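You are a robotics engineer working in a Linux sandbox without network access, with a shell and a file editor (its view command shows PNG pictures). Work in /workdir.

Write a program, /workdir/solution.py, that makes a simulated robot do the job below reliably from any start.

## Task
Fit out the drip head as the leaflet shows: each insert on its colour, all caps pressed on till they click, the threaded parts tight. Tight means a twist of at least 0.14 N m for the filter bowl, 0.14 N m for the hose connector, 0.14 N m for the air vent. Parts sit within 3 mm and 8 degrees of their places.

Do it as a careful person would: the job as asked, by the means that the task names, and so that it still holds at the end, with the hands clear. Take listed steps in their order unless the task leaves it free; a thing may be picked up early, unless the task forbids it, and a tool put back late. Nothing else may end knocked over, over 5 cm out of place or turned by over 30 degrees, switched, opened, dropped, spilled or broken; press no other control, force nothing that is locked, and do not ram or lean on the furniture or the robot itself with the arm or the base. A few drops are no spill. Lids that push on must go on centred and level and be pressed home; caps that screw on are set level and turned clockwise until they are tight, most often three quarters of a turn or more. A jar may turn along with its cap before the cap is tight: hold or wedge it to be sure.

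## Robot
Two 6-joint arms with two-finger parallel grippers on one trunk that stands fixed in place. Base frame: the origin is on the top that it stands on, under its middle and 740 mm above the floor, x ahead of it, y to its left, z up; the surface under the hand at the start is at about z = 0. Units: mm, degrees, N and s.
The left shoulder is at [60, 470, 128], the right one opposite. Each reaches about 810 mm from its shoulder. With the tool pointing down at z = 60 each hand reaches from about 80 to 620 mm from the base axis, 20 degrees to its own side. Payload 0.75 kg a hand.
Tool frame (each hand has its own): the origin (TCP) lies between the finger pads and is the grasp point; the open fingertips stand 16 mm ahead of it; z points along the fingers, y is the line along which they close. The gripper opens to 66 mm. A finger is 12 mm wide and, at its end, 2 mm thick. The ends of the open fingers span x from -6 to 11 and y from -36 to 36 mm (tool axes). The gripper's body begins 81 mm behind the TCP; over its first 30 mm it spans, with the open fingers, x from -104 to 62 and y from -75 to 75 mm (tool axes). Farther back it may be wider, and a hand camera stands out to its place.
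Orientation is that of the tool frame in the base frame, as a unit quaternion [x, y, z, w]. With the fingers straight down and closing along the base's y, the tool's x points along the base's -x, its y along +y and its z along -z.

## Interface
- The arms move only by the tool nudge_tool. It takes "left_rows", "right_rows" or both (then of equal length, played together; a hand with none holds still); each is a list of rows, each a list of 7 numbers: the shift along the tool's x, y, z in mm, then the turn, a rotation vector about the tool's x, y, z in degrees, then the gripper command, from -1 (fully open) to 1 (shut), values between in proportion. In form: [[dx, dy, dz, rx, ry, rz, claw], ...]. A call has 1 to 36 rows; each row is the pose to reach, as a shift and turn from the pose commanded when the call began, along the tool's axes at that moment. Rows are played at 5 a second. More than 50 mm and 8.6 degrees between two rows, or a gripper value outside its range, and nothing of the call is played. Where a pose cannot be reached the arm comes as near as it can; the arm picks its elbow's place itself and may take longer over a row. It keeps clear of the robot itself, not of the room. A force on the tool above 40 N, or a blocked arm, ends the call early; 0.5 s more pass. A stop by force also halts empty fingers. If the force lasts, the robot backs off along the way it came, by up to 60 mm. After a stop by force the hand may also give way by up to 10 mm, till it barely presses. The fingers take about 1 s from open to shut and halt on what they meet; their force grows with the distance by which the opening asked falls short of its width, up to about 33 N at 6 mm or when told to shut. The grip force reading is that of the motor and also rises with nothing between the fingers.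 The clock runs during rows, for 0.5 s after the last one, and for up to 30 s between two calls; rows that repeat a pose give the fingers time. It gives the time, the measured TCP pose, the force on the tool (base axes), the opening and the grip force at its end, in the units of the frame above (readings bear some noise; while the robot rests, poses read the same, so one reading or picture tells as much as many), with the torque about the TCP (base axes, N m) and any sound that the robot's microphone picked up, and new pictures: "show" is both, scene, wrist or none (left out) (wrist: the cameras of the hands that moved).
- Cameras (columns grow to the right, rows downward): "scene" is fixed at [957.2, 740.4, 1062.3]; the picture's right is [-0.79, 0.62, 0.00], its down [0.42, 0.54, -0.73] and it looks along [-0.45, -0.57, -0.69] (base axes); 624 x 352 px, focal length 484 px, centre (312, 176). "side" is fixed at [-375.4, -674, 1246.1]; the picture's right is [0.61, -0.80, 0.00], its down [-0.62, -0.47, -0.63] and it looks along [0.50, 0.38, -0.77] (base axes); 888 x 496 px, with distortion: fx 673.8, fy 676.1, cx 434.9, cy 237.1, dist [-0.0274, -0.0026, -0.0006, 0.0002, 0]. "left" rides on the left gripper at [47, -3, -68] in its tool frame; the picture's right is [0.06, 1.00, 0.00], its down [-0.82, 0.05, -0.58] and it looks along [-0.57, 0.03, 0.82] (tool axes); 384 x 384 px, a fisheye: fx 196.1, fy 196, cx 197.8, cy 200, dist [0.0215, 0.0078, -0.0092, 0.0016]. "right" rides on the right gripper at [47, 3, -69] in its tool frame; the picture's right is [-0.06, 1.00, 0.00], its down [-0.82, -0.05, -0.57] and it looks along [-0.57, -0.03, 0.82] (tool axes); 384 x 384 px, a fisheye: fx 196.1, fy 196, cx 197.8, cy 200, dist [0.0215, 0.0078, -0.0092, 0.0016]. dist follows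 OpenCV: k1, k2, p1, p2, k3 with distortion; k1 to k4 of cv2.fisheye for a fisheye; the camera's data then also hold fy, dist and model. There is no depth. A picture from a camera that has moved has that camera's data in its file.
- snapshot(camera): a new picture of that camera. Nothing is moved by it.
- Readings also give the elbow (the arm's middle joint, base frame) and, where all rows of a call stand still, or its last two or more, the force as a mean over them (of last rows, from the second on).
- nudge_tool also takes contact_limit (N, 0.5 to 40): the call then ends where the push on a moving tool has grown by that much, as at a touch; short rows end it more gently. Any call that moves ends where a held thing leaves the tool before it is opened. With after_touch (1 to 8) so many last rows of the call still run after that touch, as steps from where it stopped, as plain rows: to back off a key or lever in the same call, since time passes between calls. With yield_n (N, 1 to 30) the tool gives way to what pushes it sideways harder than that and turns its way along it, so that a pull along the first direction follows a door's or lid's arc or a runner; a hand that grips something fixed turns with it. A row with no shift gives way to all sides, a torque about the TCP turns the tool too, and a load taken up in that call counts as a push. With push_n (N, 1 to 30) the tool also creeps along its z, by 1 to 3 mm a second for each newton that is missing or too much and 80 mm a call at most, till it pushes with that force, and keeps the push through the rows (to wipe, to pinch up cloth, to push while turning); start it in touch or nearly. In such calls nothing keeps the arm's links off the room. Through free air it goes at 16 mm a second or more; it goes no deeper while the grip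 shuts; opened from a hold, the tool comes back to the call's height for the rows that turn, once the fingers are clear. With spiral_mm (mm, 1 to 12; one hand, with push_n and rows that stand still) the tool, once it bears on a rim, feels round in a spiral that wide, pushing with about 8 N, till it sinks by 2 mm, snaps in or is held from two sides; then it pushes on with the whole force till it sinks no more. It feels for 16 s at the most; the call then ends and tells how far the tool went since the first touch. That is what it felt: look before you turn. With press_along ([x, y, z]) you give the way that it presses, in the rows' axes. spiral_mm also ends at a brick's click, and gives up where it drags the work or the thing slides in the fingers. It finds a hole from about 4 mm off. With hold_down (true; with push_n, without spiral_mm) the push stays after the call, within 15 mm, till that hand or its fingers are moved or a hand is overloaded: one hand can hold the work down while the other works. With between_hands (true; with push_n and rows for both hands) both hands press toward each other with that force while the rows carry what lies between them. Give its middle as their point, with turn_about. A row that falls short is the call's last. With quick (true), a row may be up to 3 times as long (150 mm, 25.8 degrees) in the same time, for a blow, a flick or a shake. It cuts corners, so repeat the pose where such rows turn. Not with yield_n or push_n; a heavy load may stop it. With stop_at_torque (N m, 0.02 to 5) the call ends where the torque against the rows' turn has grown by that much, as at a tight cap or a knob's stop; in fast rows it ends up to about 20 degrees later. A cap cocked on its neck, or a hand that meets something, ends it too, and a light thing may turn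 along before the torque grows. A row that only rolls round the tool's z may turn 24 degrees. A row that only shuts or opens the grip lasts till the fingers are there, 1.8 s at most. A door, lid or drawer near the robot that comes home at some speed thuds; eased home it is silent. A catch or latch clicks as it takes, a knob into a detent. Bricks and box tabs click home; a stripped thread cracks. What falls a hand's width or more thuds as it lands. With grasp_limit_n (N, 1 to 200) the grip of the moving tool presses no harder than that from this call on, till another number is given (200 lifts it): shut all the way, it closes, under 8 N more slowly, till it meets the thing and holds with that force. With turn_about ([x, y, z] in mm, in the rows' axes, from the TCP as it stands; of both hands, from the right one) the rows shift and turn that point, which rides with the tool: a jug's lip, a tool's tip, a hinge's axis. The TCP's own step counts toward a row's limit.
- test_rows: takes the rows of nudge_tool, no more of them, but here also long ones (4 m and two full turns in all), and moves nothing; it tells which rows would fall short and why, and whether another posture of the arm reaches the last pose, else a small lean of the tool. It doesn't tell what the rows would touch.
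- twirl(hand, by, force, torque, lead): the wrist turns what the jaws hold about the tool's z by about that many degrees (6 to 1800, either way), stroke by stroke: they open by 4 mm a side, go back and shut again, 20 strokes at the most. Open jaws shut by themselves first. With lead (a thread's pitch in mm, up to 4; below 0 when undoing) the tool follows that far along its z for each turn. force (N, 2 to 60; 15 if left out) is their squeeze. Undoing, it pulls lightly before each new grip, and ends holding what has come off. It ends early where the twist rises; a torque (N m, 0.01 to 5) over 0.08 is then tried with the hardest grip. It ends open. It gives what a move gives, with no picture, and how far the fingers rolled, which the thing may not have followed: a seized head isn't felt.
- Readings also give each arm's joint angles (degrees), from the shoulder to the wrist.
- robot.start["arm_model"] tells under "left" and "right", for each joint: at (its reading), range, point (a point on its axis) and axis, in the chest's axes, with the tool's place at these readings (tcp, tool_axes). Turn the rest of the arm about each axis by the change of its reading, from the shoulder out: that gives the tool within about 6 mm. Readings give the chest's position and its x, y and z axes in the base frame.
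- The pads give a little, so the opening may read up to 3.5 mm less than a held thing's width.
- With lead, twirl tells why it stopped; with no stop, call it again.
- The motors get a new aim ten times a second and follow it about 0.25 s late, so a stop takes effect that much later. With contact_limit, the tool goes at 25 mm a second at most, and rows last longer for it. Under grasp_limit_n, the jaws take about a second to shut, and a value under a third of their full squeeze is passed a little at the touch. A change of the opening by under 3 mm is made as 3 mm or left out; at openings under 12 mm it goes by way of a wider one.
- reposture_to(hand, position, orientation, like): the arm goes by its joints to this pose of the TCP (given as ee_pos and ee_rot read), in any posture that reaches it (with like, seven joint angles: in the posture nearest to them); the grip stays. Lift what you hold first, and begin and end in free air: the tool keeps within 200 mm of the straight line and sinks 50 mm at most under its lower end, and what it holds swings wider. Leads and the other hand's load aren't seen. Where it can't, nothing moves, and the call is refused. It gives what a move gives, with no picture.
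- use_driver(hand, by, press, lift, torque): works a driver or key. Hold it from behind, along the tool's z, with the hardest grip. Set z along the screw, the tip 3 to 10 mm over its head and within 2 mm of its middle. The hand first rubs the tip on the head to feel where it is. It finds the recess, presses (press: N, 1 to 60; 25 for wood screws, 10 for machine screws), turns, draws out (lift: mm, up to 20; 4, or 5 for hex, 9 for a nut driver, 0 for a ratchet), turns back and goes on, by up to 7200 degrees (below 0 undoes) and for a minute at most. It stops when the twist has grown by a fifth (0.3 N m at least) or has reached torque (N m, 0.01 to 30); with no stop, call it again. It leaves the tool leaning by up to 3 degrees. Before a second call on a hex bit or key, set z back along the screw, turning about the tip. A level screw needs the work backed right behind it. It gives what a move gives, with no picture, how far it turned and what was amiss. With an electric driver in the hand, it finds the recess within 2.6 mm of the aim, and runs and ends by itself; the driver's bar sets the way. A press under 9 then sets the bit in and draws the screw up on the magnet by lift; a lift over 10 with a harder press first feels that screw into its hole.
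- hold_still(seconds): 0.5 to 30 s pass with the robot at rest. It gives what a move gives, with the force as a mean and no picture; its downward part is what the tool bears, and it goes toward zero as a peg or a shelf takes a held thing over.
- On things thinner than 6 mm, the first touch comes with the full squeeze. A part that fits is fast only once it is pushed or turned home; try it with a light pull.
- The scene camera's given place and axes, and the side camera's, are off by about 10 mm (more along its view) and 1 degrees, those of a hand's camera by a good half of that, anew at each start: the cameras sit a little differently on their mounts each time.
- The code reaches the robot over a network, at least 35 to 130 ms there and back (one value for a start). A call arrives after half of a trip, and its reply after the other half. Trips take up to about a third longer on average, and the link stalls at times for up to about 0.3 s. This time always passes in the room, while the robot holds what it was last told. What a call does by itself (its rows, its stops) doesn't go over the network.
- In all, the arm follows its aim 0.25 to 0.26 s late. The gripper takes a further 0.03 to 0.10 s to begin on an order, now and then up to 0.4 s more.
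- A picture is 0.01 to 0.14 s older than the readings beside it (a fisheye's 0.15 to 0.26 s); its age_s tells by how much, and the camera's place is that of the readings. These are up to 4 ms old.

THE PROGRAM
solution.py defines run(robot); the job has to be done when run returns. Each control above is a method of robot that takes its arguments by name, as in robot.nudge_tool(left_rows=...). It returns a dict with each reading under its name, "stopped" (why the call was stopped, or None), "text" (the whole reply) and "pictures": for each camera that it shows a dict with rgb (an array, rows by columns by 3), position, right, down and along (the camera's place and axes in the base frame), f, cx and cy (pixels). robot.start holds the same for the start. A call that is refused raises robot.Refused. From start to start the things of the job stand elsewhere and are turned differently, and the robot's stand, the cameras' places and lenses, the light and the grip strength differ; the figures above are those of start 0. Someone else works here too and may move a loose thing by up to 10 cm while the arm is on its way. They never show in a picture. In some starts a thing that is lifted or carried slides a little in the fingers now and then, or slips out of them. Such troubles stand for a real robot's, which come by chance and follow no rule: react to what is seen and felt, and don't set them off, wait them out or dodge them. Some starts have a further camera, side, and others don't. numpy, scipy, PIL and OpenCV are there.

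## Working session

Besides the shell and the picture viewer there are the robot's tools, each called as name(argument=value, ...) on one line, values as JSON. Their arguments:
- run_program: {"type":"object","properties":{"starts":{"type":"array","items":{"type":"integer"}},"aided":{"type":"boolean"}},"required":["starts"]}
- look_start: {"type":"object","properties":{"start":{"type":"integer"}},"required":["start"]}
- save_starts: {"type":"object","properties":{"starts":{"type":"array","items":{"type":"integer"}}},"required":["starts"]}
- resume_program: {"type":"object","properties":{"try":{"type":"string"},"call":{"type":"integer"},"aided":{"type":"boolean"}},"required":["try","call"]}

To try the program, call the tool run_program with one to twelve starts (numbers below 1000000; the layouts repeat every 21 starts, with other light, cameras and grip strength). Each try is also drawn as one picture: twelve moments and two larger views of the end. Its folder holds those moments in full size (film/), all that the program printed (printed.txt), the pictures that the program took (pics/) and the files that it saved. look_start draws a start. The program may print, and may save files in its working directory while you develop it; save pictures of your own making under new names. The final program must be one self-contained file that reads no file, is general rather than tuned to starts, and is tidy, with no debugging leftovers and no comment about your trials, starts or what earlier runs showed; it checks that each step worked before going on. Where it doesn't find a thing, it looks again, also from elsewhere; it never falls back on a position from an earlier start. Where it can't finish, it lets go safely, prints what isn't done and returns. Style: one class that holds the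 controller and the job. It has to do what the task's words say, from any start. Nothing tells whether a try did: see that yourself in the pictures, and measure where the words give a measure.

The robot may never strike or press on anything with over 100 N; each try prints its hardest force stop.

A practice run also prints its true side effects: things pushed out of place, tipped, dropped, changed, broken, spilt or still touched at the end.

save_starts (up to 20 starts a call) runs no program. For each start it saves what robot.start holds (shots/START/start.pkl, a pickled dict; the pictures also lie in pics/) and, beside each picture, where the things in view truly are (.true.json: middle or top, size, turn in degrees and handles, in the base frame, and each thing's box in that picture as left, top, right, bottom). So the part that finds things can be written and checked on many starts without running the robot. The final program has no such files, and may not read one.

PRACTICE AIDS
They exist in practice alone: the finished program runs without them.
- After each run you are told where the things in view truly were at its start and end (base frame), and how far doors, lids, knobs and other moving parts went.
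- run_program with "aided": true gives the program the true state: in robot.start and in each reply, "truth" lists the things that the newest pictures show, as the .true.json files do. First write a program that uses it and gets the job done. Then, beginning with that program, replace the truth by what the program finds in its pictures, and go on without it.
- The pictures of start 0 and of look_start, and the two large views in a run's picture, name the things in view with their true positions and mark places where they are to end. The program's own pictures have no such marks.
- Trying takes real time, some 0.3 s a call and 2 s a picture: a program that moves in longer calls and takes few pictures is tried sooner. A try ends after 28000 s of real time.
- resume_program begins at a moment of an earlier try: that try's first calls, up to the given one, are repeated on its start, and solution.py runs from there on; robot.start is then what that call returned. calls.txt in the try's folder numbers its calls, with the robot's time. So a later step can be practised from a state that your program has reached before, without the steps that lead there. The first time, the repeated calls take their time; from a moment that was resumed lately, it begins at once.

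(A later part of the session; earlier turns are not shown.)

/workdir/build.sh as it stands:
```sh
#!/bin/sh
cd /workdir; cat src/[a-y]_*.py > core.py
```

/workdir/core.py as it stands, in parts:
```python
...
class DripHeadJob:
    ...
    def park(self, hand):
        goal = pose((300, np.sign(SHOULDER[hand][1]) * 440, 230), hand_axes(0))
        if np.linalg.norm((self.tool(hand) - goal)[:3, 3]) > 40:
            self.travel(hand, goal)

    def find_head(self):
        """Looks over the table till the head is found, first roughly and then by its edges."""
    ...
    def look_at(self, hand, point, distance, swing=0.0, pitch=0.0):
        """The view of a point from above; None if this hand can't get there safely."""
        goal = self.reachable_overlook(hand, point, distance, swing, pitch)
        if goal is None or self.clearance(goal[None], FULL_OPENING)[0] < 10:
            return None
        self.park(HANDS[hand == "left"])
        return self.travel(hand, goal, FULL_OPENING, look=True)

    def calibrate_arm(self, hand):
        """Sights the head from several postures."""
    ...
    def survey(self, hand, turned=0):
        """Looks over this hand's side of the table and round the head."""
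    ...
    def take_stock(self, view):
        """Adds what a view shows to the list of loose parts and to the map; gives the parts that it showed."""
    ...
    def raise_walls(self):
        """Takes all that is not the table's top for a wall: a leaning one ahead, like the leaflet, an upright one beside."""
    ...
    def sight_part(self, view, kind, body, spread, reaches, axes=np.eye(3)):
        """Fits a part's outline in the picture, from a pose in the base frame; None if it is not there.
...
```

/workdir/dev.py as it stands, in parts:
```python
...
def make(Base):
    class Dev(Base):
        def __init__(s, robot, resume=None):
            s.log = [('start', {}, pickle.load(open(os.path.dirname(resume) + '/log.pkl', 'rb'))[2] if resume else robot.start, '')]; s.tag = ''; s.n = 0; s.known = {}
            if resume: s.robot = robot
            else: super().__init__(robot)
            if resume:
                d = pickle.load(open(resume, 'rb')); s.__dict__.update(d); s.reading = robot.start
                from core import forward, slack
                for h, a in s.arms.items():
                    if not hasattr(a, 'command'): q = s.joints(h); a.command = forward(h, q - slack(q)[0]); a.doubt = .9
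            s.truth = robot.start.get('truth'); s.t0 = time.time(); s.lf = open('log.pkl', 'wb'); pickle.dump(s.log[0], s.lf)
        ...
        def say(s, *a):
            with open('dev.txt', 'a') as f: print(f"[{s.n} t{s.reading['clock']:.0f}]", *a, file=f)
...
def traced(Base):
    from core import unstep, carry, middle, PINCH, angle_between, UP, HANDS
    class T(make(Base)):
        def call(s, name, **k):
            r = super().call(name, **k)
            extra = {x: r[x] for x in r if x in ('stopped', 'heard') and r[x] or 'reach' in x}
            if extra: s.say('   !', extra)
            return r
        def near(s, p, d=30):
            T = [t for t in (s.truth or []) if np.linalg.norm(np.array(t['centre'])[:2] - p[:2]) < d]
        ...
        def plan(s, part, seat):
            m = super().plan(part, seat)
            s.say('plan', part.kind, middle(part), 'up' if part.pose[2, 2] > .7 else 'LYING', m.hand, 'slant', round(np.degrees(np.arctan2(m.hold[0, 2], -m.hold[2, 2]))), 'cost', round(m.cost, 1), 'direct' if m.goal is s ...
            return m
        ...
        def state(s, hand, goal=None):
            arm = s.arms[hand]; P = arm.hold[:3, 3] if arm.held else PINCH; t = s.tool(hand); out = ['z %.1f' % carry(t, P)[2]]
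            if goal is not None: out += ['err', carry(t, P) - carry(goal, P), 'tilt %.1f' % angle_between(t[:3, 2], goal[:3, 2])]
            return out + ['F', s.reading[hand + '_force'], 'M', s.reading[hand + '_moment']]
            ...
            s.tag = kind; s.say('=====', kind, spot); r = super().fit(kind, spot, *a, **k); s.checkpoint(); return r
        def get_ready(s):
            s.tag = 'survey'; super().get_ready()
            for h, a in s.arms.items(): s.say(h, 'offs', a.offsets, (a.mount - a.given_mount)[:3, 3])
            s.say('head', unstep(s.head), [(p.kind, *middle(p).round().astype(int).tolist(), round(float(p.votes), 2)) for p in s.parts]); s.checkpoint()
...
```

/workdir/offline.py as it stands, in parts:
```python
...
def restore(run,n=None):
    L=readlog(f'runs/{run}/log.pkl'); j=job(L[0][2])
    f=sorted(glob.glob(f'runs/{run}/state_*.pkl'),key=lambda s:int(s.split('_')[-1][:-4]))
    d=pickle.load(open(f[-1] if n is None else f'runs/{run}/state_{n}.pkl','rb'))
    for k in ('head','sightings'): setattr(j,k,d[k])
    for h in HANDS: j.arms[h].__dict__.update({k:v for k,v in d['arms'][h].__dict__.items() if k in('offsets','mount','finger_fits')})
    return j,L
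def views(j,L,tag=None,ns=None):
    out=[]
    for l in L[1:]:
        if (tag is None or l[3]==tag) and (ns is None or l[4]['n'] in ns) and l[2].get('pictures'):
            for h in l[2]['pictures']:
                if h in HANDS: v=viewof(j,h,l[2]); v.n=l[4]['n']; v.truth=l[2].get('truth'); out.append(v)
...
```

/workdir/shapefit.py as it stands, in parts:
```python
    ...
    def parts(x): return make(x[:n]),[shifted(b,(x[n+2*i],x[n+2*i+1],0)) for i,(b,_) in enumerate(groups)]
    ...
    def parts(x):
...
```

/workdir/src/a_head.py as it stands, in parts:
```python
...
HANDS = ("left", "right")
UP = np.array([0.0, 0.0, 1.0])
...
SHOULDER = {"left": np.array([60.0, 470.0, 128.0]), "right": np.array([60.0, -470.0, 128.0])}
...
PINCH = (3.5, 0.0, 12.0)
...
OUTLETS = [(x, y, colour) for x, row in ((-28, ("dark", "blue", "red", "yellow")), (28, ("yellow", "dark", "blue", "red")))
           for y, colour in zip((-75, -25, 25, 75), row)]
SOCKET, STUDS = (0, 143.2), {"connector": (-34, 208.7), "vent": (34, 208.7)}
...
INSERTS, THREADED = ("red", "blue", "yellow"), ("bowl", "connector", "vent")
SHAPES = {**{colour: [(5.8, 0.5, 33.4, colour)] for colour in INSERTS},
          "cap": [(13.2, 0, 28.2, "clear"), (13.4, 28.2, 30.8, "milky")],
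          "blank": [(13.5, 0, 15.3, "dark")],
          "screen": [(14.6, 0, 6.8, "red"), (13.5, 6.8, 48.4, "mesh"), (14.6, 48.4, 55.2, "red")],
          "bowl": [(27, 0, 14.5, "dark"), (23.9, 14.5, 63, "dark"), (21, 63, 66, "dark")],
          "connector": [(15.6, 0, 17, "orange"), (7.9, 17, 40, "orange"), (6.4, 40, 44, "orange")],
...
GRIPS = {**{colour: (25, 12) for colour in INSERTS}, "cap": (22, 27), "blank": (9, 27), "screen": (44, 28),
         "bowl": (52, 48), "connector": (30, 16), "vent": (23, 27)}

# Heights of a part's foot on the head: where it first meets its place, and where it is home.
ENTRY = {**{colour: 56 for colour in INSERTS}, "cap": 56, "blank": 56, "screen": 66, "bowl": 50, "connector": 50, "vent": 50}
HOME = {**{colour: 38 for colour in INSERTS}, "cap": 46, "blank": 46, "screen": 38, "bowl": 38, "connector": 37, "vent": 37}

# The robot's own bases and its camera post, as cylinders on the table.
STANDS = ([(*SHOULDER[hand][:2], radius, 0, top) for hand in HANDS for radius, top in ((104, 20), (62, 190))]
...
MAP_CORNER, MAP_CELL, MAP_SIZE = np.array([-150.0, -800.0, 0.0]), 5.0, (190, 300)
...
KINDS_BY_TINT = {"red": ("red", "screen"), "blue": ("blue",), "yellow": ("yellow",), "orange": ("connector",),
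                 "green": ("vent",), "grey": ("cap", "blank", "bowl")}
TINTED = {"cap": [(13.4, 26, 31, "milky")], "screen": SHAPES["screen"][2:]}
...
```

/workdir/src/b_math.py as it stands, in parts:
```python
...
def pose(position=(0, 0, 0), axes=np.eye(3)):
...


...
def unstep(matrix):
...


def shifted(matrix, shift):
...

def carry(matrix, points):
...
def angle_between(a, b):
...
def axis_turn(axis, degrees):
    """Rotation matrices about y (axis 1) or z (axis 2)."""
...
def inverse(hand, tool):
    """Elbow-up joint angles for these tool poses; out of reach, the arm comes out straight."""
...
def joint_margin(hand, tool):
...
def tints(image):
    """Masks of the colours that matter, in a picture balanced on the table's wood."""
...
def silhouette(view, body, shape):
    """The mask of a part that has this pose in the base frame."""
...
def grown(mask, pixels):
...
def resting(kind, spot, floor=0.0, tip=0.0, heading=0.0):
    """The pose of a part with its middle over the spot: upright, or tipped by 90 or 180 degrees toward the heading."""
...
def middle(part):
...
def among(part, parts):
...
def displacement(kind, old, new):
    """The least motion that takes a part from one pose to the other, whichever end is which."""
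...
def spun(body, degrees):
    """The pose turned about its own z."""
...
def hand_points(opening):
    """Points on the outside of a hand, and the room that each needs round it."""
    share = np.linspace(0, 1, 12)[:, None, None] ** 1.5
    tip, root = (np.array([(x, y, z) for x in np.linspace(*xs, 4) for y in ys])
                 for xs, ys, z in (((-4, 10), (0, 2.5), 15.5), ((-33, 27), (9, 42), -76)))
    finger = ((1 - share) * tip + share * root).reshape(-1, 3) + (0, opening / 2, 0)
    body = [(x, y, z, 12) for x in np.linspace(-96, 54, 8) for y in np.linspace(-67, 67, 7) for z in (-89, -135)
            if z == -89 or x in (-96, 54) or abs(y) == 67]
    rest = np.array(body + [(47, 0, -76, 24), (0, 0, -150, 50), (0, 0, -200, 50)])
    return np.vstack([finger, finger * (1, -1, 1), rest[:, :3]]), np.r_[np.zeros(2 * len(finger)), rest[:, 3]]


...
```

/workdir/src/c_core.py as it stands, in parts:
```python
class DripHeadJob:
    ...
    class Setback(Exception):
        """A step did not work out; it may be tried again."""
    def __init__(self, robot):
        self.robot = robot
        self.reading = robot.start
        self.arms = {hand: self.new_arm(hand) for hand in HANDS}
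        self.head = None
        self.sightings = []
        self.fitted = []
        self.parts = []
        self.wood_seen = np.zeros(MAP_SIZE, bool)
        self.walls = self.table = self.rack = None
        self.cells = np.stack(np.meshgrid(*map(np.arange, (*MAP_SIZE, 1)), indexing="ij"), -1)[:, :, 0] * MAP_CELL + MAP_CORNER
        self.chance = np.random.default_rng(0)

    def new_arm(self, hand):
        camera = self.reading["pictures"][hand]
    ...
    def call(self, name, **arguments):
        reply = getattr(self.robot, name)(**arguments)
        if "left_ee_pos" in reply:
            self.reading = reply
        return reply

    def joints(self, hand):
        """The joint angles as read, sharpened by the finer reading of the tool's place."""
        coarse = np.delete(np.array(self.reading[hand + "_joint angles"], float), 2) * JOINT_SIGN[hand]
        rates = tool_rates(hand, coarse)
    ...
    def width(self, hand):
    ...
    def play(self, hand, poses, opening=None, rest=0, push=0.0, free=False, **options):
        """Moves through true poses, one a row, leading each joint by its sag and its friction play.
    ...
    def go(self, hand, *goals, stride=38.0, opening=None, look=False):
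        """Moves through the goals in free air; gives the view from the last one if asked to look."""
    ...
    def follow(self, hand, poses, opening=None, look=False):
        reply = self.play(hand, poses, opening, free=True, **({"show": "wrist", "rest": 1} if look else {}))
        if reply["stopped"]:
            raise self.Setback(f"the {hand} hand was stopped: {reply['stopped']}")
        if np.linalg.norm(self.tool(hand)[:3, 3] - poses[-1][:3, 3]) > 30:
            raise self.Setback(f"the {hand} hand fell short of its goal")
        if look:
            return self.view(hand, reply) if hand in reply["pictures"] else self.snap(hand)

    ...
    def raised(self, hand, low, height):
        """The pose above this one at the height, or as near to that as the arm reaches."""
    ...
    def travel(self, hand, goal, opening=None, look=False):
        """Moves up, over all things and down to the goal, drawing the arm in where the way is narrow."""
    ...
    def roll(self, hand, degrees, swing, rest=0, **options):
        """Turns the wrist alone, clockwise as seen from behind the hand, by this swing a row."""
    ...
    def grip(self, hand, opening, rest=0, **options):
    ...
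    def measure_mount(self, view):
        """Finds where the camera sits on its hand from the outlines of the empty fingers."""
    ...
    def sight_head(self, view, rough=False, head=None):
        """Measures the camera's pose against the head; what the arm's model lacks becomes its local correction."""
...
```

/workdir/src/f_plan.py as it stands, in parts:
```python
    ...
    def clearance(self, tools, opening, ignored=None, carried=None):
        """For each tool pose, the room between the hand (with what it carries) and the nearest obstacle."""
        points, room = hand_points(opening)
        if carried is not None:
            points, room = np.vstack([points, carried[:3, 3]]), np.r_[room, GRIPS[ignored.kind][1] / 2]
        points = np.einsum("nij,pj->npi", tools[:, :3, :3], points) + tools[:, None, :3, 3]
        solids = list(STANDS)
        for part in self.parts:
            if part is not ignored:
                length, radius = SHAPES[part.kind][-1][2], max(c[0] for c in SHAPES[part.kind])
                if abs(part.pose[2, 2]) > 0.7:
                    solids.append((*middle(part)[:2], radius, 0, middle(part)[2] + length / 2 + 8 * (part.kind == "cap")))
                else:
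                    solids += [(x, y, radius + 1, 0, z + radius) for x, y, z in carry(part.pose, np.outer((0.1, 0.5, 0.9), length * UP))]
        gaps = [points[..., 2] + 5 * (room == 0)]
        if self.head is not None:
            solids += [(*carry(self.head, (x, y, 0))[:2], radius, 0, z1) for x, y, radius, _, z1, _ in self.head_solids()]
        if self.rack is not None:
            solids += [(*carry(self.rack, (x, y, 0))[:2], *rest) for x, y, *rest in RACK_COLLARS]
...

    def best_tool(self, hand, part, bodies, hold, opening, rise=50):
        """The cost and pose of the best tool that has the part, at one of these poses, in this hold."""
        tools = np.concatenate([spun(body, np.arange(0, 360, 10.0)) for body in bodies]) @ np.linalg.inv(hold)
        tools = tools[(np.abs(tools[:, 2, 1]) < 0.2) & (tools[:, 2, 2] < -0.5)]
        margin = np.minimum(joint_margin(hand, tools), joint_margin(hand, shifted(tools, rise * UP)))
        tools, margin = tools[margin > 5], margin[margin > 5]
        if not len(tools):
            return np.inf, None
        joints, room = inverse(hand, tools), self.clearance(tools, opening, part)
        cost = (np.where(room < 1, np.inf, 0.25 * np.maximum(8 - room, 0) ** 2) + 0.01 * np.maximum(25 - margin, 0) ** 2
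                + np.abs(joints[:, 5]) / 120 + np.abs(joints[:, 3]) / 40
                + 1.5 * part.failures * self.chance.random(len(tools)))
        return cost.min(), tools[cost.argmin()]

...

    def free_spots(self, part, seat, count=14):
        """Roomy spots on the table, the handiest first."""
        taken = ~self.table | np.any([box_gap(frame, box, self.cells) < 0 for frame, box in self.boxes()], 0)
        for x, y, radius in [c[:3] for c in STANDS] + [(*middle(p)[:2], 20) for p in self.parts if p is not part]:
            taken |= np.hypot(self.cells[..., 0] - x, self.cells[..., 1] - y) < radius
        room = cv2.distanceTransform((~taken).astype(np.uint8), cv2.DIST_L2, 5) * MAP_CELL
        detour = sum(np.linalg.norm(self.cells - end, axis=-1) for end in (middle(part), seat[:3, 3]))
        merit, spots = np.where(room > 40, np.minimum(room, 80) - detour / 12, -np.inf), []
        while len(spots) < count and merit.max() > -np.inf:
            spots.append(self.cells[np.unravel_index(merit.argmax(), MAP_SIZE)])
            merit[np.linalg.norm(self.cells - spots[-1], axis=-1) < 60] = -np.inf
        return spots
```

View /workdir/tmp/a.png

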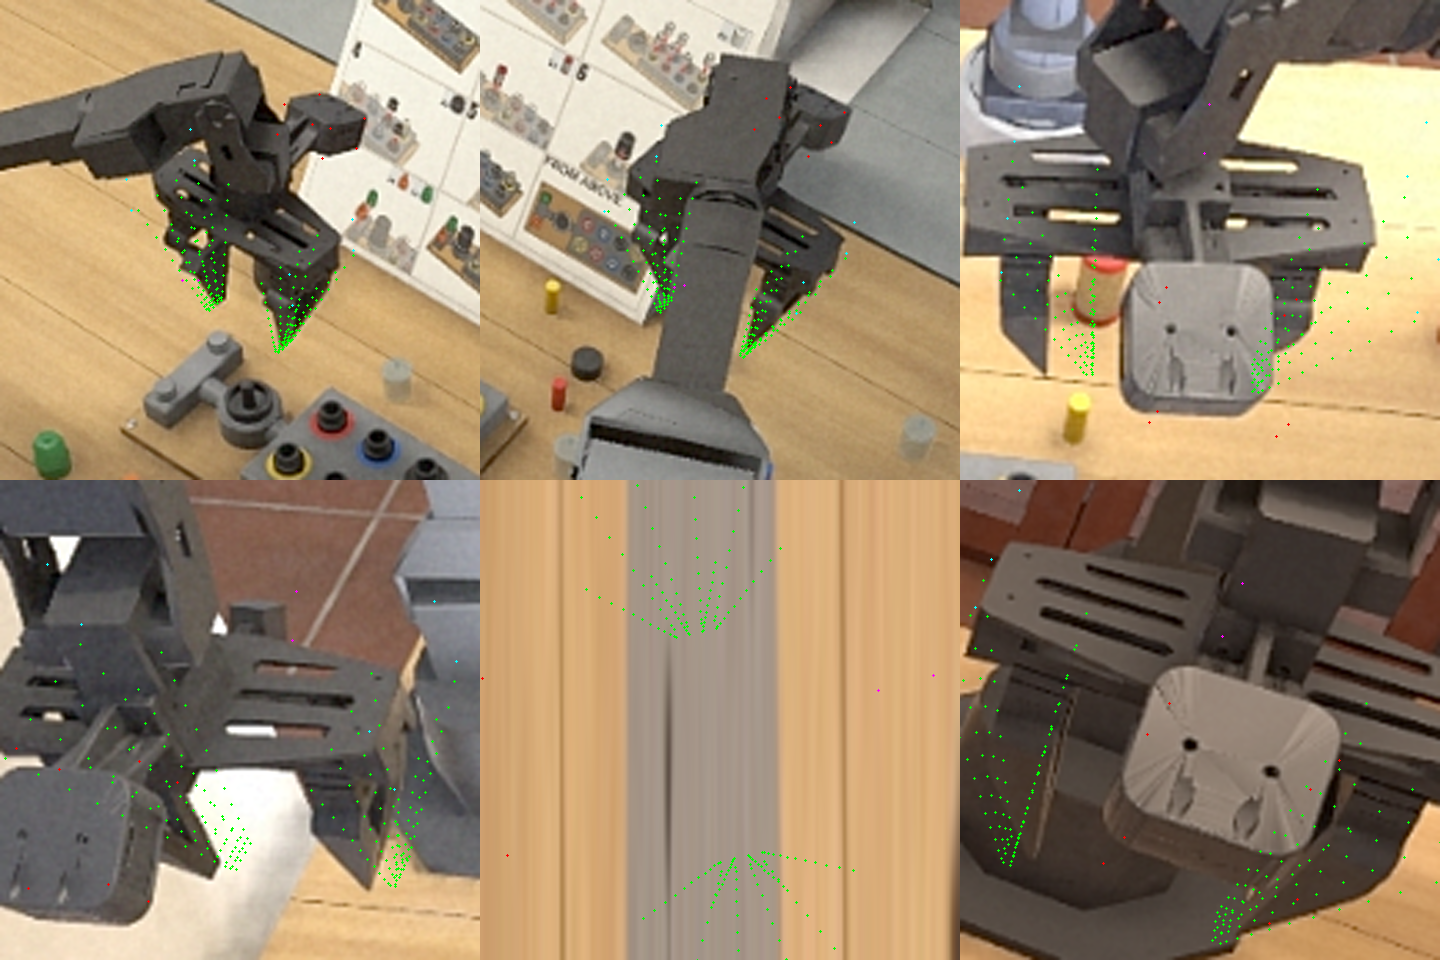

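```bash
cd /workdir && python3 - <<'E'
def sub(p,a,b):
    s=open(p).read(); assert s.count(a)==1,(p,a,s.count(a)); open(p,'w').write(s.replace(a,b))
p='src/a_head.py'
sub(p,'''"connector": (30, 16), "vent": (23, 27)}
''','''"connector": (30, 16), "vent": (27, 27)}
TIGHTENING_GRIPS = {**GRIPS, "connector": (12, 31)}
REVERSIBLE = (*INSERTS, "screen")

# Angles between the fingers and a part's axis, by how far the part is tipped when it is taken and when it is put down.
SLANTS = {(0, 0): (0, 12, 24, 36, -12, -24), (90, 0): (48, 55, 61, -42, -48), (90, 90): (90, -90, 70, -70, 110, -110),
          (180, 90): (135, 125, 145, -135, -125, -145)}

# The thread's pitch, and the wrist's torque (N m) that leaves a safe margin over the twist asked for.
PITCH, TIGHT = 3.0, 0.29
''')
sub(p,'"screen": 66, "bowl": 50, "connector"','"screen": 66, "bowl": 53, "connector"')
sub(p,'''# The robot's own bases''','''# The leaflet's steps: which part goes where.
STEPS = ([(colour, (x, y)) for x, y, colour in OUTLETS if colour in INSERTS]
         + [("cap", (x, y)) for x, y, colour in OUTLETS if colour in INSERTS]
         + [("blank", (x, y)) for x, y, colour in OUTLETS if colour not in INSERTS]
         + [("screen", SOCKET), ("bowl", SOCKET), *STUDS.items()])

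# The robot's own bases''')
p='src/b_math.py'
s=open(p).read()
i=s.index('    body = [(x, y, z, 12) for x in np.linspace(-96')
s=s[:i]+'''    rail = [(x, y, z, 10) for x in (-25, 0, 25) for y in np.linspace(-67, 67, 9) for z in (-90, -110)]
    box = [(x, y, z, 8) for x, z in ((-100, -104), (-85, -111), (-70, -118), (-107, -118)) for y in (-15, 0, 15)]
    rest = np.array(rail + box + [(47, 0, -72, 12), (50, 0, -100, 12), (0, 0, -150, 50), (0, 0, -200, 50)])
    return np.vstack([finger, finger * (1, -1, 1), rest[:, :3]]), np.r_[np.zeros(2 * len(finger)), rest[:, 3]]


def tip_of(body):
    """0 for an upright part, 90 for one that lies, 180 for one on its head."""
    return 90 * int(round(angle_between(body[:3, 2], UP) / 90))


def nominal_hold(kind, slant, height):
    """A part's pose in the tool's frame, when pinched at this height with the fingers at this slant to its axis.

    A thin part that is taken from the side lies out toward the fingers' ends, which have to stay above the table.
    """
    axes = axis_turn(1, slant - 180)
    sine, cosine = np.abs(axes[[0, 2], 2])
    outward = max(0, 3.5 * sine + 7 * cosine + 1 - GRIPS[kind][1] / 2) * np.sign(axes[2, 0]) if sine > 0.6 else 0
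    pinch = (0.5 if kind in THREADED and slant == 0 else PINCH[0], *PINCH[1:])
    return pose(pinch + axes @ (outward, 0, -height), axes)


def pinched(hold):
    """The hold as the closing fingers leave it: the part's axis in the plane midway between them."""
    return pose(hold[:3, 3] * (1, 0, 1), axis_turn(1, np.degrees(np.arctan2(hold[0, 2], hold[2, 2]))))
'''
open(p,'w').write(s)

p='src/c_core.py'
sub(p,'''        self.chance = np.random.default_rng(0)
''','''        self.chance = np.random.default_rng(0)
        self.clicks = 0
''')
sub(p,'''        reply = getattr(self.robot, name)(**arguments)
        if "left_ee_pos" in reply:
            self.reading = reply
''','''        try:
            reply = getattr(self.robot, name)(**arguments)
        except self.robot.Refused as refusal:
            raise self.Setback(f"a call was refused: {refusal}")
        if "left_ee_pos" in reply:
            self.reading = reply
        self.clicks += any(sound in str(reply.get("heard")) for sound in ("snap", "click"))
''')
sub(p,'''        reply = self.play(hand, poses, opening, free=True, **({"show": "wrist", "rest": 1} if look else {}))
        if reply["stopped"]:
''','''        options = {"show": "wrist", "rest": 1} if look else {}
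        reply = self.play(hand, poses, opening, free=True, **options)
        if "left the tool" in str(reply["stopped"]) and not self.arms[hand].held:
            reached = np.linalg.norm(unstep(np.linalg.inv(self.tool(hand)) @ poses), axis=1).argmin()
            reply = self.play(hand, poses[reached:], opening, free=True, **options)
        if reply["stopped"]:
''')

p='src/f_plan.py'
s=open(p).read()
s=s.replace("if abs(part.pose[2, 2]) > 0.7:","if tip_of(part.pose) != 90:")
i=s.index('    def best_tool'); k=s.index('    def free_spots')
s=s[:i]+'''    def best_tool(self, hand, part, bodies, hold, opening):
        """The cost, pose and room of the best tool that has the part, at one of these poses, in this hold."""
        tools = np.concatenate([spun(body, np.arange(0, 360, 10.0)) for body in bodies]) @ np.linalg.inv(hold)
        tools = tools[(np.abs(tools[:, 2, 1]) < 0.12) & (tools[:, 2, 2] < -0.45)]
        margin = np.minimum(joint_margin(hand, tools), joint_margin(hand, shifted(tools, 55 * UP)))
        tools, margin = tools[margin > 4], margin[margin > 4]
        if not len(tools):
            return np.inf, None, None
        joints, room = inverse(hand, tools), self.clearance(tools, opening, part)
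        cost = (np.where(room < -2, np.inf, 0.25 * np.maximum(8 - room, 0) ** 2) + 0.01 * np.maximum(25 - margin, 0) ** 2
                + np.abs(joints[:, 5]) / 120 + np.abs(joints[:, 3]) / 40
                + 1.5 * part.failures * self.chance.random(len(tools)))
        return cost.min(), tools[cost.argmin()], room[cost.argmin()]

    def ways_to_take(self, part, start, slants):
        """For each hand and slant, the best way to take the part from this pose."""
        kind, bodies, ways = part.kind, [start], []
        length, (height, width) = SHAPES[kind][-1][2], GRIPS[kind]
        if kind in REVERSIBLE:
            bodies.append(start @ pose(length * UP, axis_turn(1, 180)))
        for hand in HANDS:
            for slant in slants:
                options = []
                for higher, spare, extra in ((0, 16, 0), (0, 9, 2), (min(5, length - height - 3), 9, 5)):
                    hold = nominal_hold(kind, slant, height + higher if abs(slant) < 65 else max(length - height, length / 3))
                    cost, tool, room = self.best_tool(hand, part, bodies, hold, width + spare)
                    options.append(Record(cost=cost + extra + abs(abs(slant) - abs(slants[0])) / 12, hand=hand, hold=hold,
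                                          pick=tool, room=room, opening=width + spare))
                    if cost < 4 or tool is None:
                        break
                ways.append(min(options, key=lambda way: way.cost))
        return [way for way in ways if way.cost < np.inf]

    def moves_to(self, part, ways, goal):
        """The best of these ways to put the part at the goal, as a list of one move or none."""
        moves = []
        for way in sorted(ways, key=lambda way: way.cost):
            if not moves or way.cost < moves[0].cost:
                cost, tool, _ = self.best_tool(way.hand, part, [goal], way.hold, GRIPS[part.kind][1] + 8)
                if way.cost + cost < (moves[0].cost if moves else np.inf):
                    moves = [Record(**{**vars(way), "cost": way.cost + cost, "goal": goal, "body": tool @ way.hold})]
        return moves

    def first_moves(self, part, start, seat, spots, relays):
        """The first moves of chains that take a part from a pose to its seat, by way of free spots if need be."""
        tip, moves = tip_of(start), []
        if tip == 0:
            moves = self.moves_to(part, self.ways_to_take(part, start, (0,) if part.kind in THREADED else SLANTS[0, 0]), seat)
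        for next_tip in (0, 90)[:relays]:
            if (tip, next_tip) not in SLANTS or any(move.cost < 15 + tip / 5 for move in moves):
                continue
            ways = self.ways_to_take(part, start, SLANTS[tip, next_tip])
            for spot in spots:
                for heading in range(0, 360, 60 if next_tip else 360):
                    for move in self.moves_to(part, ways, resting(part.kind, spot, 0, next_tip, heading)):
                        later = self.first_moves(part, move.goal, seat, [spot], next_tip // 90)
                        move.cost += 6 + min([other.cost for other in later], default=np.inf)
                        moves += [move] * (move.cost < np.inf)
                if len(moves) > 4:
                    break
        return moves

    def plan(self, part, seat):
        moves = self.first_moves(part, part.pose, seat, self.free_spots(part, seat), 2)
        if not moves:
            raise self.Setback(f"there is no safe way to move the {part.kind} part")
        return min(moves, key=lambda move: move.cost)

    def stroke(self, hand, body, hold, width):
        """The longest free clockwise turn of the hand round a threaded part: the part's pose at its start, and its angle."""
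        bodies = spun(body, np.arange(0, 360, 5.0))
        bodies = bodies[np.argsort(inverse(hand, bodies @ np.linalg.inv(hold))[:, 5])]
        tools = bodies @ np.linalg.inv(hold)
        room = np.where(joint_margin(hand, tools) > 0, self.clearance(tools, width + 9), -np.inf)
        runs = np.flatnonzero(np.diff(np.r_[0, room > min(5, room.max() - 4), 0])).reshape(-1, 2)
        if not len(runs):
            raise self.Setback(f"the {hand} hand has no room to turn")
        first, end = runs[np.diff(runs).argmax()]
        return bodies[first], 5.0 * max(1, end - first - 1)

'''+s[k:]
s=s.replace("moves += [move] * (move.cost < np.inf)","moves += [move] if move.cost < np.inf else []")
open(p,'w').write(s)
E
cat > src/g_hands.py <<'E'

    # ------------------------------------------------------------------ picking up

    def inspect(self, point, distance=190):
        """Takes stock of what lies round a point, with the nearer free hand that gets there."""
        for hand in sorted(HANDS, key=lambda hand: np.linalg.norm(SHOULDER[hand] - point)):
            for swing in (self.chance.uniform(-40, 40), 0, 70, -70):
                view = not self.arms[hand].held and self.look_at(hand, point, distance, swing)
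                if view:
                    return self.take_stock(view)
        return []

    def locate(self, view, part, reaches):
        """Measures a loose part's pose by its outline; False if the view doesn't show it."""
        lying = tip_of(part.pose) == 90
        fit = self.sight_part(view, part.kind, part.pose, (4, 4, 1.2, 0.01, 0.01, 10 if lying else 0.01), reaches)
        if fit is None or self.tinted_share(view, part.kind, fit.pose, TINTED.get(part.kind, SHAPES[part.kind])) < 0.3:
            return False
        part.pose, part.quality, part.votes = fit.pose, 2.0, 1.5
        return True

    @staticmethod
    def tinted_share(view, kind, body, shape):
        """How much of a shape at this pose shows the tint of this kind of part."""
        tint = next(tint for tint, kinds in KINDS_BY_TINT.items() if kind in kinds)
        area = silhouette(view, body, shape) & (view.free > 0)
        return view.tints[tint][area].mean() if area.any() else 0.0

    def pick(self, part, move):
        """Takes a part between the fingertips and lifts it, correcting the aim on the way down."""
        hand, arm, kind, planned = move.hand, self.arms[move.hand], part.kind, part.pose
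        self.park(HANDS[hand == "left"])
        arm.local = np.eye(4)
        hover = max(40, 75 - carry(move.pick, PINCH)[2])
        view = self.travel(hand, self.raised(hand, move.pick, move.pick[2, 3] + hover), move.opening, look=True)
        part.quality = 0.0
        self.take_stock(view)
        if not (among(part, self.parts) and part.kind == kind and self.locate(view, part, (8, 6, 4, 3, 2, 2))):
            part.votes, part.quality = min(part.votes, 0.3), 0.0
            raise self.Setback(f"the {kind} part is not where it was seen")
        tool = displacement(kind, planned, part.pose) @ move.pick
        change = unstep(np.linalg.inv(move.pick) @ tool)
        if (np.linalg.norm(carry(tool, PINCH) - carry(move.pick, PINCH)) > 12 or np.linalg.norm(change[3:]) > 15
                or joint_margin(hand, tool) < 1 or self.clearance(tool[None], move.opening, part)[0] < min(move.room - 2, 1)):
            raise self.Setback(f"the {kind} part has to be taken another way")
        if not self.locate(self.go(hand, shifted(tool, 15 * UP), stride=10, look=True), part, (4, 3, 2, 2)):
            part.quality = 0.0
            raise self.Setback(f"the {kind} part is no longer under the hand")
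        tool = displacement(kind, planned, part.pose) @ move.pick
        self.descend(hand, tool, free=True)
        if np.linalg.norm(carry(self.tool(hand), PINCH) - carry(tool, PINCH)) > 4.5:
            raise self.Setback(f"the fingers did not get down round the {kind} part")
        self.grip(hand, 0)
        if not self.grips(hand, kind):
            self.grip(hand, move.opening)
            part.quality = 0.0
            raise self.Setback(f"the fingers did not close on the {kind} part")
        self.parts = [other for other in self.parts if other is not part]
        arm.held, arm.hold = part, pinched(np.linalg.inv(self.tool(hand)) @ tool @ move.hold)
        self.measure_hold(self.go(hand, self.raised(hand, tool, tool[2, 3] + hover + 5), stride=12, look=True), 1.0)

    def grips(self, hand, kind):
        """Whether the opening is that of fingers shut on a part of this kind."""
        return -4.5 < self.width(hand) - GRIPS[kind][1] < 2.5

    def measure_hold(self, view, doubt):
        """Measures how the part sits in the fingers: about as before, unless a slip explains the picture better."""
        arm, tool = self.arms[view.hand], self.tool(view.hand)
        if not self.grips(view.hand, arm.held.kind):
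            raise self.Setback(f"the {arm.held.kind} part has slipped in the {view.hand} hand")
        along = 0.15 if arm.held.kind == "cap" else 0.7
        same, slipped = (self.sight_part(view, arm.held.kind, tool @ arm.hold, spread, reaches, tool[:3, :3])
                         for spread, reaches in ((doubt * np.array([1, 0.5, along, 0.7, 1.5, 0.01]), (4, 3, 2, 2)),
                                                 ((2.5, 0.4, 4, 0.7, 8, 0.01), (10, 8, 6, 4, 3, 2, 2))))
        fit = slipped if slipped and slipped.count > 1.3 * (same.count if same else 0) else same
        if fit:
            arm.hold = np.linalg.inv(tool) @ fit.pose
        return fit

    # ------------------------------------------------------------------ putting down

    def descend(self, hand, goal, stride=3.5, **options):
        """Goes down in even steps, which the joints follow best, and sideways to the goal's line at the first of them."""
        drop = self.tool(hand)[2, 3] - goal[2, 3]
        count = int(max(1, round(abs(drop) / stride)))
        reply = self.play(hand, shifted(goal, np.linspace(drop, 0, count + 1)[1:, None] * UP), **options)
        if reply["stopped"]:
            raise self.Setback(f"the {hand} hand was stopped: {reply['stopped']}")
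        return reply

    def foot(self, hand):
        return (self.tool(hand) @ self.arms[hand].hold)[:3, 3]

    def holding(self, hand, body, height):
        """The tool pose that has the held part at this pose, but with its foot at this height."""
        return shifted(body, (height - body[2, 3]) * UP) @ np.linalg.inv(self.arms[hand].hold)

    def release(self, hand):
        """Takes the push off, opens the fingers a little and rises; gives the view from there."""
        arm, tool = self.arms[hand], self.tool(hand)
        self.play(hand, [tool])
        self.grip(hand, self.width(hand) + 10)
        arm.held = arm.hold = None
        return self.go(hand, self.raised(hand, tool, tool[2, 3] + 45), stride=10, look=True)

    def set_down(self, hand, body):
        """Puts the held part on a free spot of the table."""
        part = self.arms[hand].held
        view = self.travel(hand, self.holding(hand, body, body[2, 3] + 25), look=True)
        if self.grips(hand, part.kind):
            self.measure_hold(view, 0.4)
        self.descend(hand, self.holding(hand, body, body[2, 3] + 4), free=True)
        self.descend(hand, self.holding(hand, body, body[2, 3] - 2.5))
        part.pose, part.quality = shifted(body, (self.foot(hand) - body[:3, 3]) * (1, 1, 0)), 0.5
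        self.parts.append(part)
        self.take_stock(self.release(hand))

    def enter(self, hand, body):
        """Lowers the held part into, or over, its place on the head; if it lands on the rim, aims afresh."""
        kind = self.arms[hand].held.kind
        entry = ENTRY[kind]
        hover = max(entry + 17, {"cap": 82, "bowl": 108}.get(kind, 0))
        view = self.travel(hand, self.holding(hand, body, hover), look=True)
        for trial in range(8):
            self.sight_head(view)
            self.measure_hold(view, 0.4 if trial == 0 else 1.0)
            if kind in THREADED and angle_between(self.arms[hand].hold[:3, 2], -UP) > 5:
                raise self.Setback(f"the {kind} part sits too crooked in the fingers to be turned")
            aim = shifted(body, 1.2 * (trial > 1) * axis_turn(2, 150 * trial)[:, 0])
            self.descend(hand, self.holding(hand, aim, entry + 4), free=True)
            self.descend(hand, self.holding(hand, aim, entry - 7))
            if not self.grips(hand, kind):
                raise self.Setback(f"the {kind} part has slipped in the {hand} hand")
            if self.foot(hand)[2] < entry - 2.7:
                return
            view = self.go(hand, self.holding(hand, body, hover), stride=6, look=True)
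        raise self.Setback(f"the {kind} part would not go into its place")

    def press(self, hand, body, force):
        """Pushes the held part straight down toward its home."""
        self.play(hand, [self.holding(hand, body, HOME[self.arms[hand].held.kind])] * 5, push=np.linspace(0, force, 5))

    def install(self, hand, body):
        """Puts the held part home on the head and lets go; gives the view from above it."""
        arm, clicks = self.arms[hand], self.clicks
        kind = arm.held.kind
        if kind in THREADED:
            body, span = self.stroke(hand, body, arm.hold, GRIPS[kind][1])
            self.enter(hand, body)
            self.screw(hand, body, span)
            return self.release(hand)
        self.enter(hand, body)
        self.descend(hand, self.holding(hand, body, HOME[kind]))
        if kind in ("cap", "blank"):
            for force in (12, 21, 28):
                if self.clicks == clicks:
                    self.press(hand, body, force)
            if self.clicks == clicks:
                raise self.Setback(f"the {kind} part did not click")
        elif self.foot(hand)[2] > HOME[kind] + 2.5:
            self.press(hand, body, 8)
        return self.release(hand)

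    # ------------------------------------------------------------------ screwing

    def screw(self, hand, body, span):
        """Turns the held part clockwise, stroke by stroke, till it runs home, and tightens it."""
        kind, turned = self.arms[hand].held.kind, 0.0
        start = min(self.foot(hand)[2], HOME[kind] + 3 * PITCH)
        for _ in range(int(6 * 360 / span) + 2):
            before = self.joints(hand)[5]
            reply = self.roll(hand, span, 10 if turned + span < 2.8 * 360 else 7, stop_at_torque=0.15)
            turned += self.joints(hand)[5] - before
            body = shifted(body, (max(HOME[kind], start - PITCH * turned / 360) - body[2, 3]) * UP)
            if (reply["stopped"] or turned > 3.5 * 360) and self.tighten(hand, body):
                return
            span = self.regrip(hand, body, *GRIPS[kind])
            self.play(hand, [self.tool(hand)], push=3)
        raise self.Setback(f"the {kind} part did not get tight")

    def regrip(self, hand, body, height, width):
        """Opens, rolls back and takes the part on its thread anew; gives the angle by which it can then be turned."""
        arm = self.arms[hand]
        kind, tool = arm.held.kind, self.tool(hand)
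        hold = nominal_hold(kind, 0, height)
        body, span = self.stroke(hand, body, hold, width)
        goal = body @ np.linalg.inv(hold)
        above = max(goal[2, 3], body[2, 3] + GRIPS[kind][0] + PINCH[2]) + 7
        self.play(hand, [tool])
        self.grip(hand, self.width(hand) + 9)
        part, arm.held, arm.hold = arm.held, None, None
        self.go(hand, shifted(tool, (above - tool[2, 3]) * UP), stride=8)
        self.roll(hand, inverse(hand, goal)[5] - arm.offsets[5] - self.joints(hand)[5], 24)
        self.descend(hand, goal, free=True, opening=width + 9)
        self.grip(hand, 0)
        arm.held, arm.hold = part, hold
        if abs(self.width(hand) - width + 1) > 4:
            raise self.Setback(f"the fingers did not close on the {kind} part")
        return span

    def tighten(self, hand, body):
        """Twists the part by small steps, with the firmest grip that it offers; tells whether it took the torque."""
        span = self.regrip(hand, body, *TIGHTENING_GRIPS[self.arms[hand].held.kind])
        torques = [0.0]
        for _ in range(int(min(span, 26) / 1.7)):
            torques.append(self.roll(hand, 1.7, 2, rest=3)[hand + "_moment"][2])
            if min(torques[-2:]) > TIGHT:
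                return True
        return False
E
cat > src/h_job.py <<'E'

    # ------------------------------------------------------------------ the job

    def get_ready(self):
        for hand in HANDS:
            self.measure_mount(self.view(hand, self.robot.start))
        self.find_head()
        for hand in HANDS:
            self.calibrate_arm(hand)
        for hand in HANDS[::-1]:
            self.survey(hand)
        self.raise_walls()

    def choose(self, kind):
        """The loose part of this kind that is surest to be there."""
        for turned in (12, -12, 24, None):
            known = [part for part in self.parts if part.kind == kind and self.on_table(part)]
            for part in sorted(known, key=lambda part: part.failures / 3 - min(part.votes, 0.6) + tip_of(part.pose) / 300):
                if part.quality < 0.25 and among(part, self.parts):
                    if not among(part, self.inspect(middle(part))):
                        self.parts = [other for other in self.parts if other is not part]
                if among(part, self.parts) and part.kind == kind:
                    return part
            if turned is not None:
                for hand in HANDS[::-1]:
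                    self.survey(hand, turned)
        raise self.Setback(f"no {kind} part was found")

    def on_table(self, part):
        cell = np.clip((middle(part) - MAP_CORNER)[:2] / MAP_CELL, 0, np.subtract(MAP_SIZE, 1)).round().astype(int)
        return grown(self.table, 5)[tuple(cell)]

    def seated(self, view, kind, seat):
        """Whether the view shows an insert or the screen standing at its seat."""
        top = SHAPES[kind][-1]
        return self.tinted_share(view, kind, seat, [(top[0] - 1, max(top[1], 23), top[2] - 1, top[3])]) > 0.6

    def fit(self, kind, spot):
        """Brings one part to its seat on the head."""
        seat, part = self.head @ pose((*spot, HOME[kind])), None
        for _ in range(12):
            try:
                if not among(part, self.parts) or part.kind != kind or part.quality < 0.25 or part.failures > 2:
                    part = self.choose(kind)
                move = self.plan(part, seat)
                self.pick(part, move)
                if move.goal is not seat:
                    self.set_down(move.hand, move.body)
                    continue
                view = self.install(move.hand, move.body)
                if kind in REVERSIBLE and not self.seated(view, kind, seat):
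                    raise self.Setback(f"the {kind} part is not at its seat")
                self.fitted.append(Record(kind=kind, seat=(*spot, HOME[kind])))
                return
            except self.Setback as setback:
                trouble = setback
                self.recover(setback, part)
        raise self.Setback(f"the {kind} part could not be fitted")

    def recover(self, setback, part):
        """Frees and lifts the hands after a setback, and looks for what they may have lost."""
        if part:
            part.failures += 1
        for hand, arm in self.arms.items():
            tool, held = self.tool(hand), arm.held
            if held and self.width(hand) < 4:
                arm.held = arm.hold = None
            if tool[2, 3] < 110:
                self.go(hand, self.raised(hand, tool, max(tool[2, 3] + 40, 100)), stride=10)
            if arm.held:
                self.put_aside(hand)
            elif held:
                self.inspect(tool[:3, 3] * (1, 1, 0))

    def put_aside(self, hand):
        """Stands or lays what the hand holds on the nearest free spot."""
        arm = self.arms[hand]
        part, way = arm.held, Record(cost=0.0, hand=hand, hold=arm.hold)
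        part.pose = self.tool(hand) @ arm.hold
        for tip in (0, 90):
            for spot in self.free_spots(part, part.pose):
                for heading in range(0, 360, 60 if tip else 360):
                    for move in self.moves_to(part, [way], resting(part.kind, spot, 0, tip, heading)):
                        return self.set_down(hand, move.body)
        raise self.Setback(f"there is no place to put the {part.kind} part down")

    def run(self):
        try:
            self.get_ready()
            for kind, spot in STEPS:
                self.fit(kind, spot)
        except self.Setback as setback:
            print(f"Stopped: {setback}.")
            print("Not fitted:", ", ".join(kind for kind, _ in STEPS[len(self.fitted):]))
        for hand in HANDS:
            self.park(hand)
E
./build.sh; cat > t31.py <<'E'
from offline import *
import sys
runs=sys.argv[1:] or ['008_start13','008_start23','008_start9','008_start1']+[f'007_start{s}' for s in (0,6,10,11,15,19,20)]
for run in runs:
    j,L=restore(run)
    for v in views(j,L,'survey'): j.take_stock(v)
    j.raise_walls(); out=[]; t0=time.time()
    for kind,spot in STEPS:
        P=sorted([p for p in j.parts if p.kind==kind and j.on_table(p)],key=lambda p:-min(p.votes,.6)+tip_of(p.pose)/300)
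        if not P: out.append(f'{kind}:NONE'); continue
        p=P[0]; seat=j.head@pose((*spot,HOME[kind])); txt=kind[:3]+':'
        try:
            for k in range(3):
                m=j.plan(p,seat); sl=np.degrees(np.arctan2(-m.hold[0,2],-m.hold[2,2]))
                txt+=f'{m.hand[0]}{sl:.0f}({m.cost:.0f})'
                if m.goal is seat: break
                p.pose=m.goal; txt+='>'
            if kind in THREADED: txt+='s%d/%d'%tuple(j.stroke(m.hand,m.body,nominal_hold(kind,0,G[kind][0]),G[kind][1])[1] for G in (GRIPS,TIGHTENING_GRIPS))
        except j.Setback as e: txt+=f'FAIL{middle(p).round()}'
        out.append(txt); j.parts=[q for q in j.parts if q is not p]; p.seat=(*spot,HOME[kind]); j.fitted.append(p)
    print(run,round(time.time()-t0,1),' '.join(out))
E
python3 t31.py
```

```text
008_start13 7.6 blu:r0(5) red:r0(5) yel:r0(4) yel:r61(20)>r0(4) blu:r61(19)>r0(4) red:r0(4) cap:r0(0) cap:r0(0) cap:r0(0) cap:r0(0) cap:r0(1) cap:r0(0) bla:r0(0) bla:r0(0) scr:l12(2) bow:l0(4)s325/325 con:l0(0)s325/85 ven:r0(6)>l0(0)s325/325
008_start23 4.0 blu:r0(4) red:r0(4) yel:r0(5) yel:r-12(7) blu:r0(4) red:r0(4) cap:r0(0) cap:r0(0) cap:r0(1) cap:r12(2) cap:r12(1) cap:r0(0) bla:r0(0) bla:r0(1) scr:l0(0) bow:l0(0)s325/325 con:l0(0)s325/85 ven:l0(0)s325/325
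008_start9 7.1 blu:r0(5) red:r0(4) yel:r0(5) yel:r0(4) blu:r0(4) red:r90(24)>r-48(17)>r12(7) cap:r0(0) cap:r0(0) cap:r0(0) cap:r0(0) cap:r0(0) cap:r12(1) bla:r0(0) bla:r0(0) scr:l0(0) bow:l0(1)s325/325 con:l0(0)s325/85 ven:l0(0)s325/325
008_start1 4.3 blu:r0(4) red:r0(4) yel:l0(4) yel:r0(4) blu:r0(4) red:r12(7) cap:r0(0) cap:r0(0) cap:r0(0) cap:r0(0) cap:r0(0) cap:l12(2) bla:r0(0) bla:r12(3) scr:l0(0) bow:l0(0)s325/325 con:l0(0)s325/85 ven:l0(0)s325/325
007_start0 4.6 blu:r0(4) red:r0(4) yel:r0(4) yel:r0(6) blu:r0(4) red:r24(14) cap:r0(0) cap:r0(0) cap:r0(0) cap:r0(0) cap:r0(0) cap:NONE bla:r0(0) bla:r0(0) scr:l0(0) bow:l0(0)s325/325 con:l0(0)s325/85 ven:l0(0)s325/325
007_start6 4.6 blu:r0(4) red:r0(4) yel:r0(4) yel:r61(16)>r0(4) blu:r0(4) red:r12(7) cap:l24(2) cap:l12(1) cap:r0(0) cap:r0(0) cap:r0(0) cap:r12(1) bla:r0(0) bla:r0(1) scr:l0(0) bow:l0(0)s325/325 con:l0(0)s325/85 ven:l0(0)s325/325
007_start10 5.7 blu:r0(4) red:r0(4) yel:r0(4) yel:r0(4) blu:r90(27)>r-48(18)>r0(4) red:r12(7) cap:r0(0) cap:r0(0) cap:r0(0) cap:r0(1) cap:r0(0) cap:l12(2) bla:r0(0) bla:r12(2) scr:l0(0) bow:l0(0)s325/325 con:l0(1)s325/85 ven:l0(0)s325/325
007_start11 5.4 blu:r0(4) red:r0(4) yel:r-12(8) yel:r0(4) blu:r0(4) red:r-12(22) cap:r0(0) cap:r0(0) cap:r0(0) cap:r0(0) cap:r0(0) cap:r12(2) bla:r0(0) bla:r0(0) scr:l0(0) bow:l0(0)s325/325 connector:NONE ven:l0(0)s325/325
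007_start15 5.1 blu:r0(4) red:r0(4) yel:r0(4) yel:r0(5) blu:r12(16) red:r0(4) cap:r0(0) cap:r0(0) cap:r0(0) cap:r0(1) cap:r0(0) cap:r0(1) bla:r0(0) bla:r0(0) scr:l0(0) bow:l0(0)s325/325 con:l0(0)s325/85 ven:l0(0)s325/325
007_start19 2.6 blu:r0(4) red:r0(4) yel:r0(4) yel:r0(4) blu:r0(4) red:r12(7) cap:r0(0) cap:r0(0) cap:r0(0) cap:r0(0) cap:r0(0) cap:NONE bla:r0(0) bla:r0(0) scr:l0(0) bow:l0(0)s325/325 con:l0(0)s330/85 ven:l0(0)s325/325
007_start20 10.3 blu:r0(5) red:r0(4) yel:r0(4) yel:r0(4) blu:r0(4) red:r-90(25)>r-48(17)>r12(7) cap:r0(0) cap:r0(0) cap:r-12(3) cap:r0(0) cap:r0(1) cap:l12(2) bla:r0(0) bla:r0(0) scr:l0(0) bow:l0(0)s325/325 con:l0(0)s325/85 ven:l0(0)s325/325
```

```bash
cd /workdir && python3 - <<'E'
s=open('dev.py').read()
s=s.replace("from core import unstep,","from core import tip_of, unstep,")
s=s.replace("'up' if part.pose[2, 2] > .7 else 'LYING'","'tip', tip_of(part.pose)").replace("np.arctan2(m.hold[0, 2], -m.hold[2, 2])","np.arctan2(-m.hold[0, 2], -m.hold[2, 2])")
s=s.replace("        def get_ready(s):","""        def roll(s, hand, degrees, swing, *a, **k):
            r = super().roll(hand, degrees, swing, *a, **k)
            if degrees > 0: s.say('  roll %.0f q6 %.0f' % (degrees, s.joints(hand)[5]), *s.state(hand), 'w', s.width(hand))
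            return r
        def seated(s, view, kind, seat):
            from core import SHAPES
            top = SHAPES[kind][-1]; s.say('  seated %.2f' % s.tinted_share(view, kind, seat, [(top[0] - 1, max(top[1], 23), top[2] - 1, top[3])])); return super().seated(view, kind, seat)
        def inspect(s, point, *a, **k):
            r = super().inspect(point, *a, **k); s.say('  inspect', point, [(p.kind, *middle(p).round().astype(int).tolist(), tip_of(p.pose)) for p in r]); return r
        def survey(s, hand, *a, **k):
            s.say('survey', hand, *a); return super().survey(hand, *a, **k)
        def run(s):
            try: super().run(); s.say('END', len(s.fitted))
            except Exception: s.say(traceback.format_exc()); s.say('END CRASH', len(s.fitted))
        def get_ready(s):""")
s=s.replace("if resume: s.robot = robot","if resume: s.robot = robot; s.clicks = 0")
open('dev.py','w').write(s)
E
cat > devrun.sh <<'E'
#!/bin/sh
# freezes the present core + harness into solution.py, so that edits during a run do no harm
cd /workdir; ./build.sh
{ cat core.py; echo; sed -e '/from core import/d' dev.py; echo "def run(robot):"; echo "    traced(DripHeadJob)(robot).run()"; } > solution.py
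python3 -c "import solution"
E
chmod +x devrun.sh; ./devrun.sh
```

```text
(no output)
```

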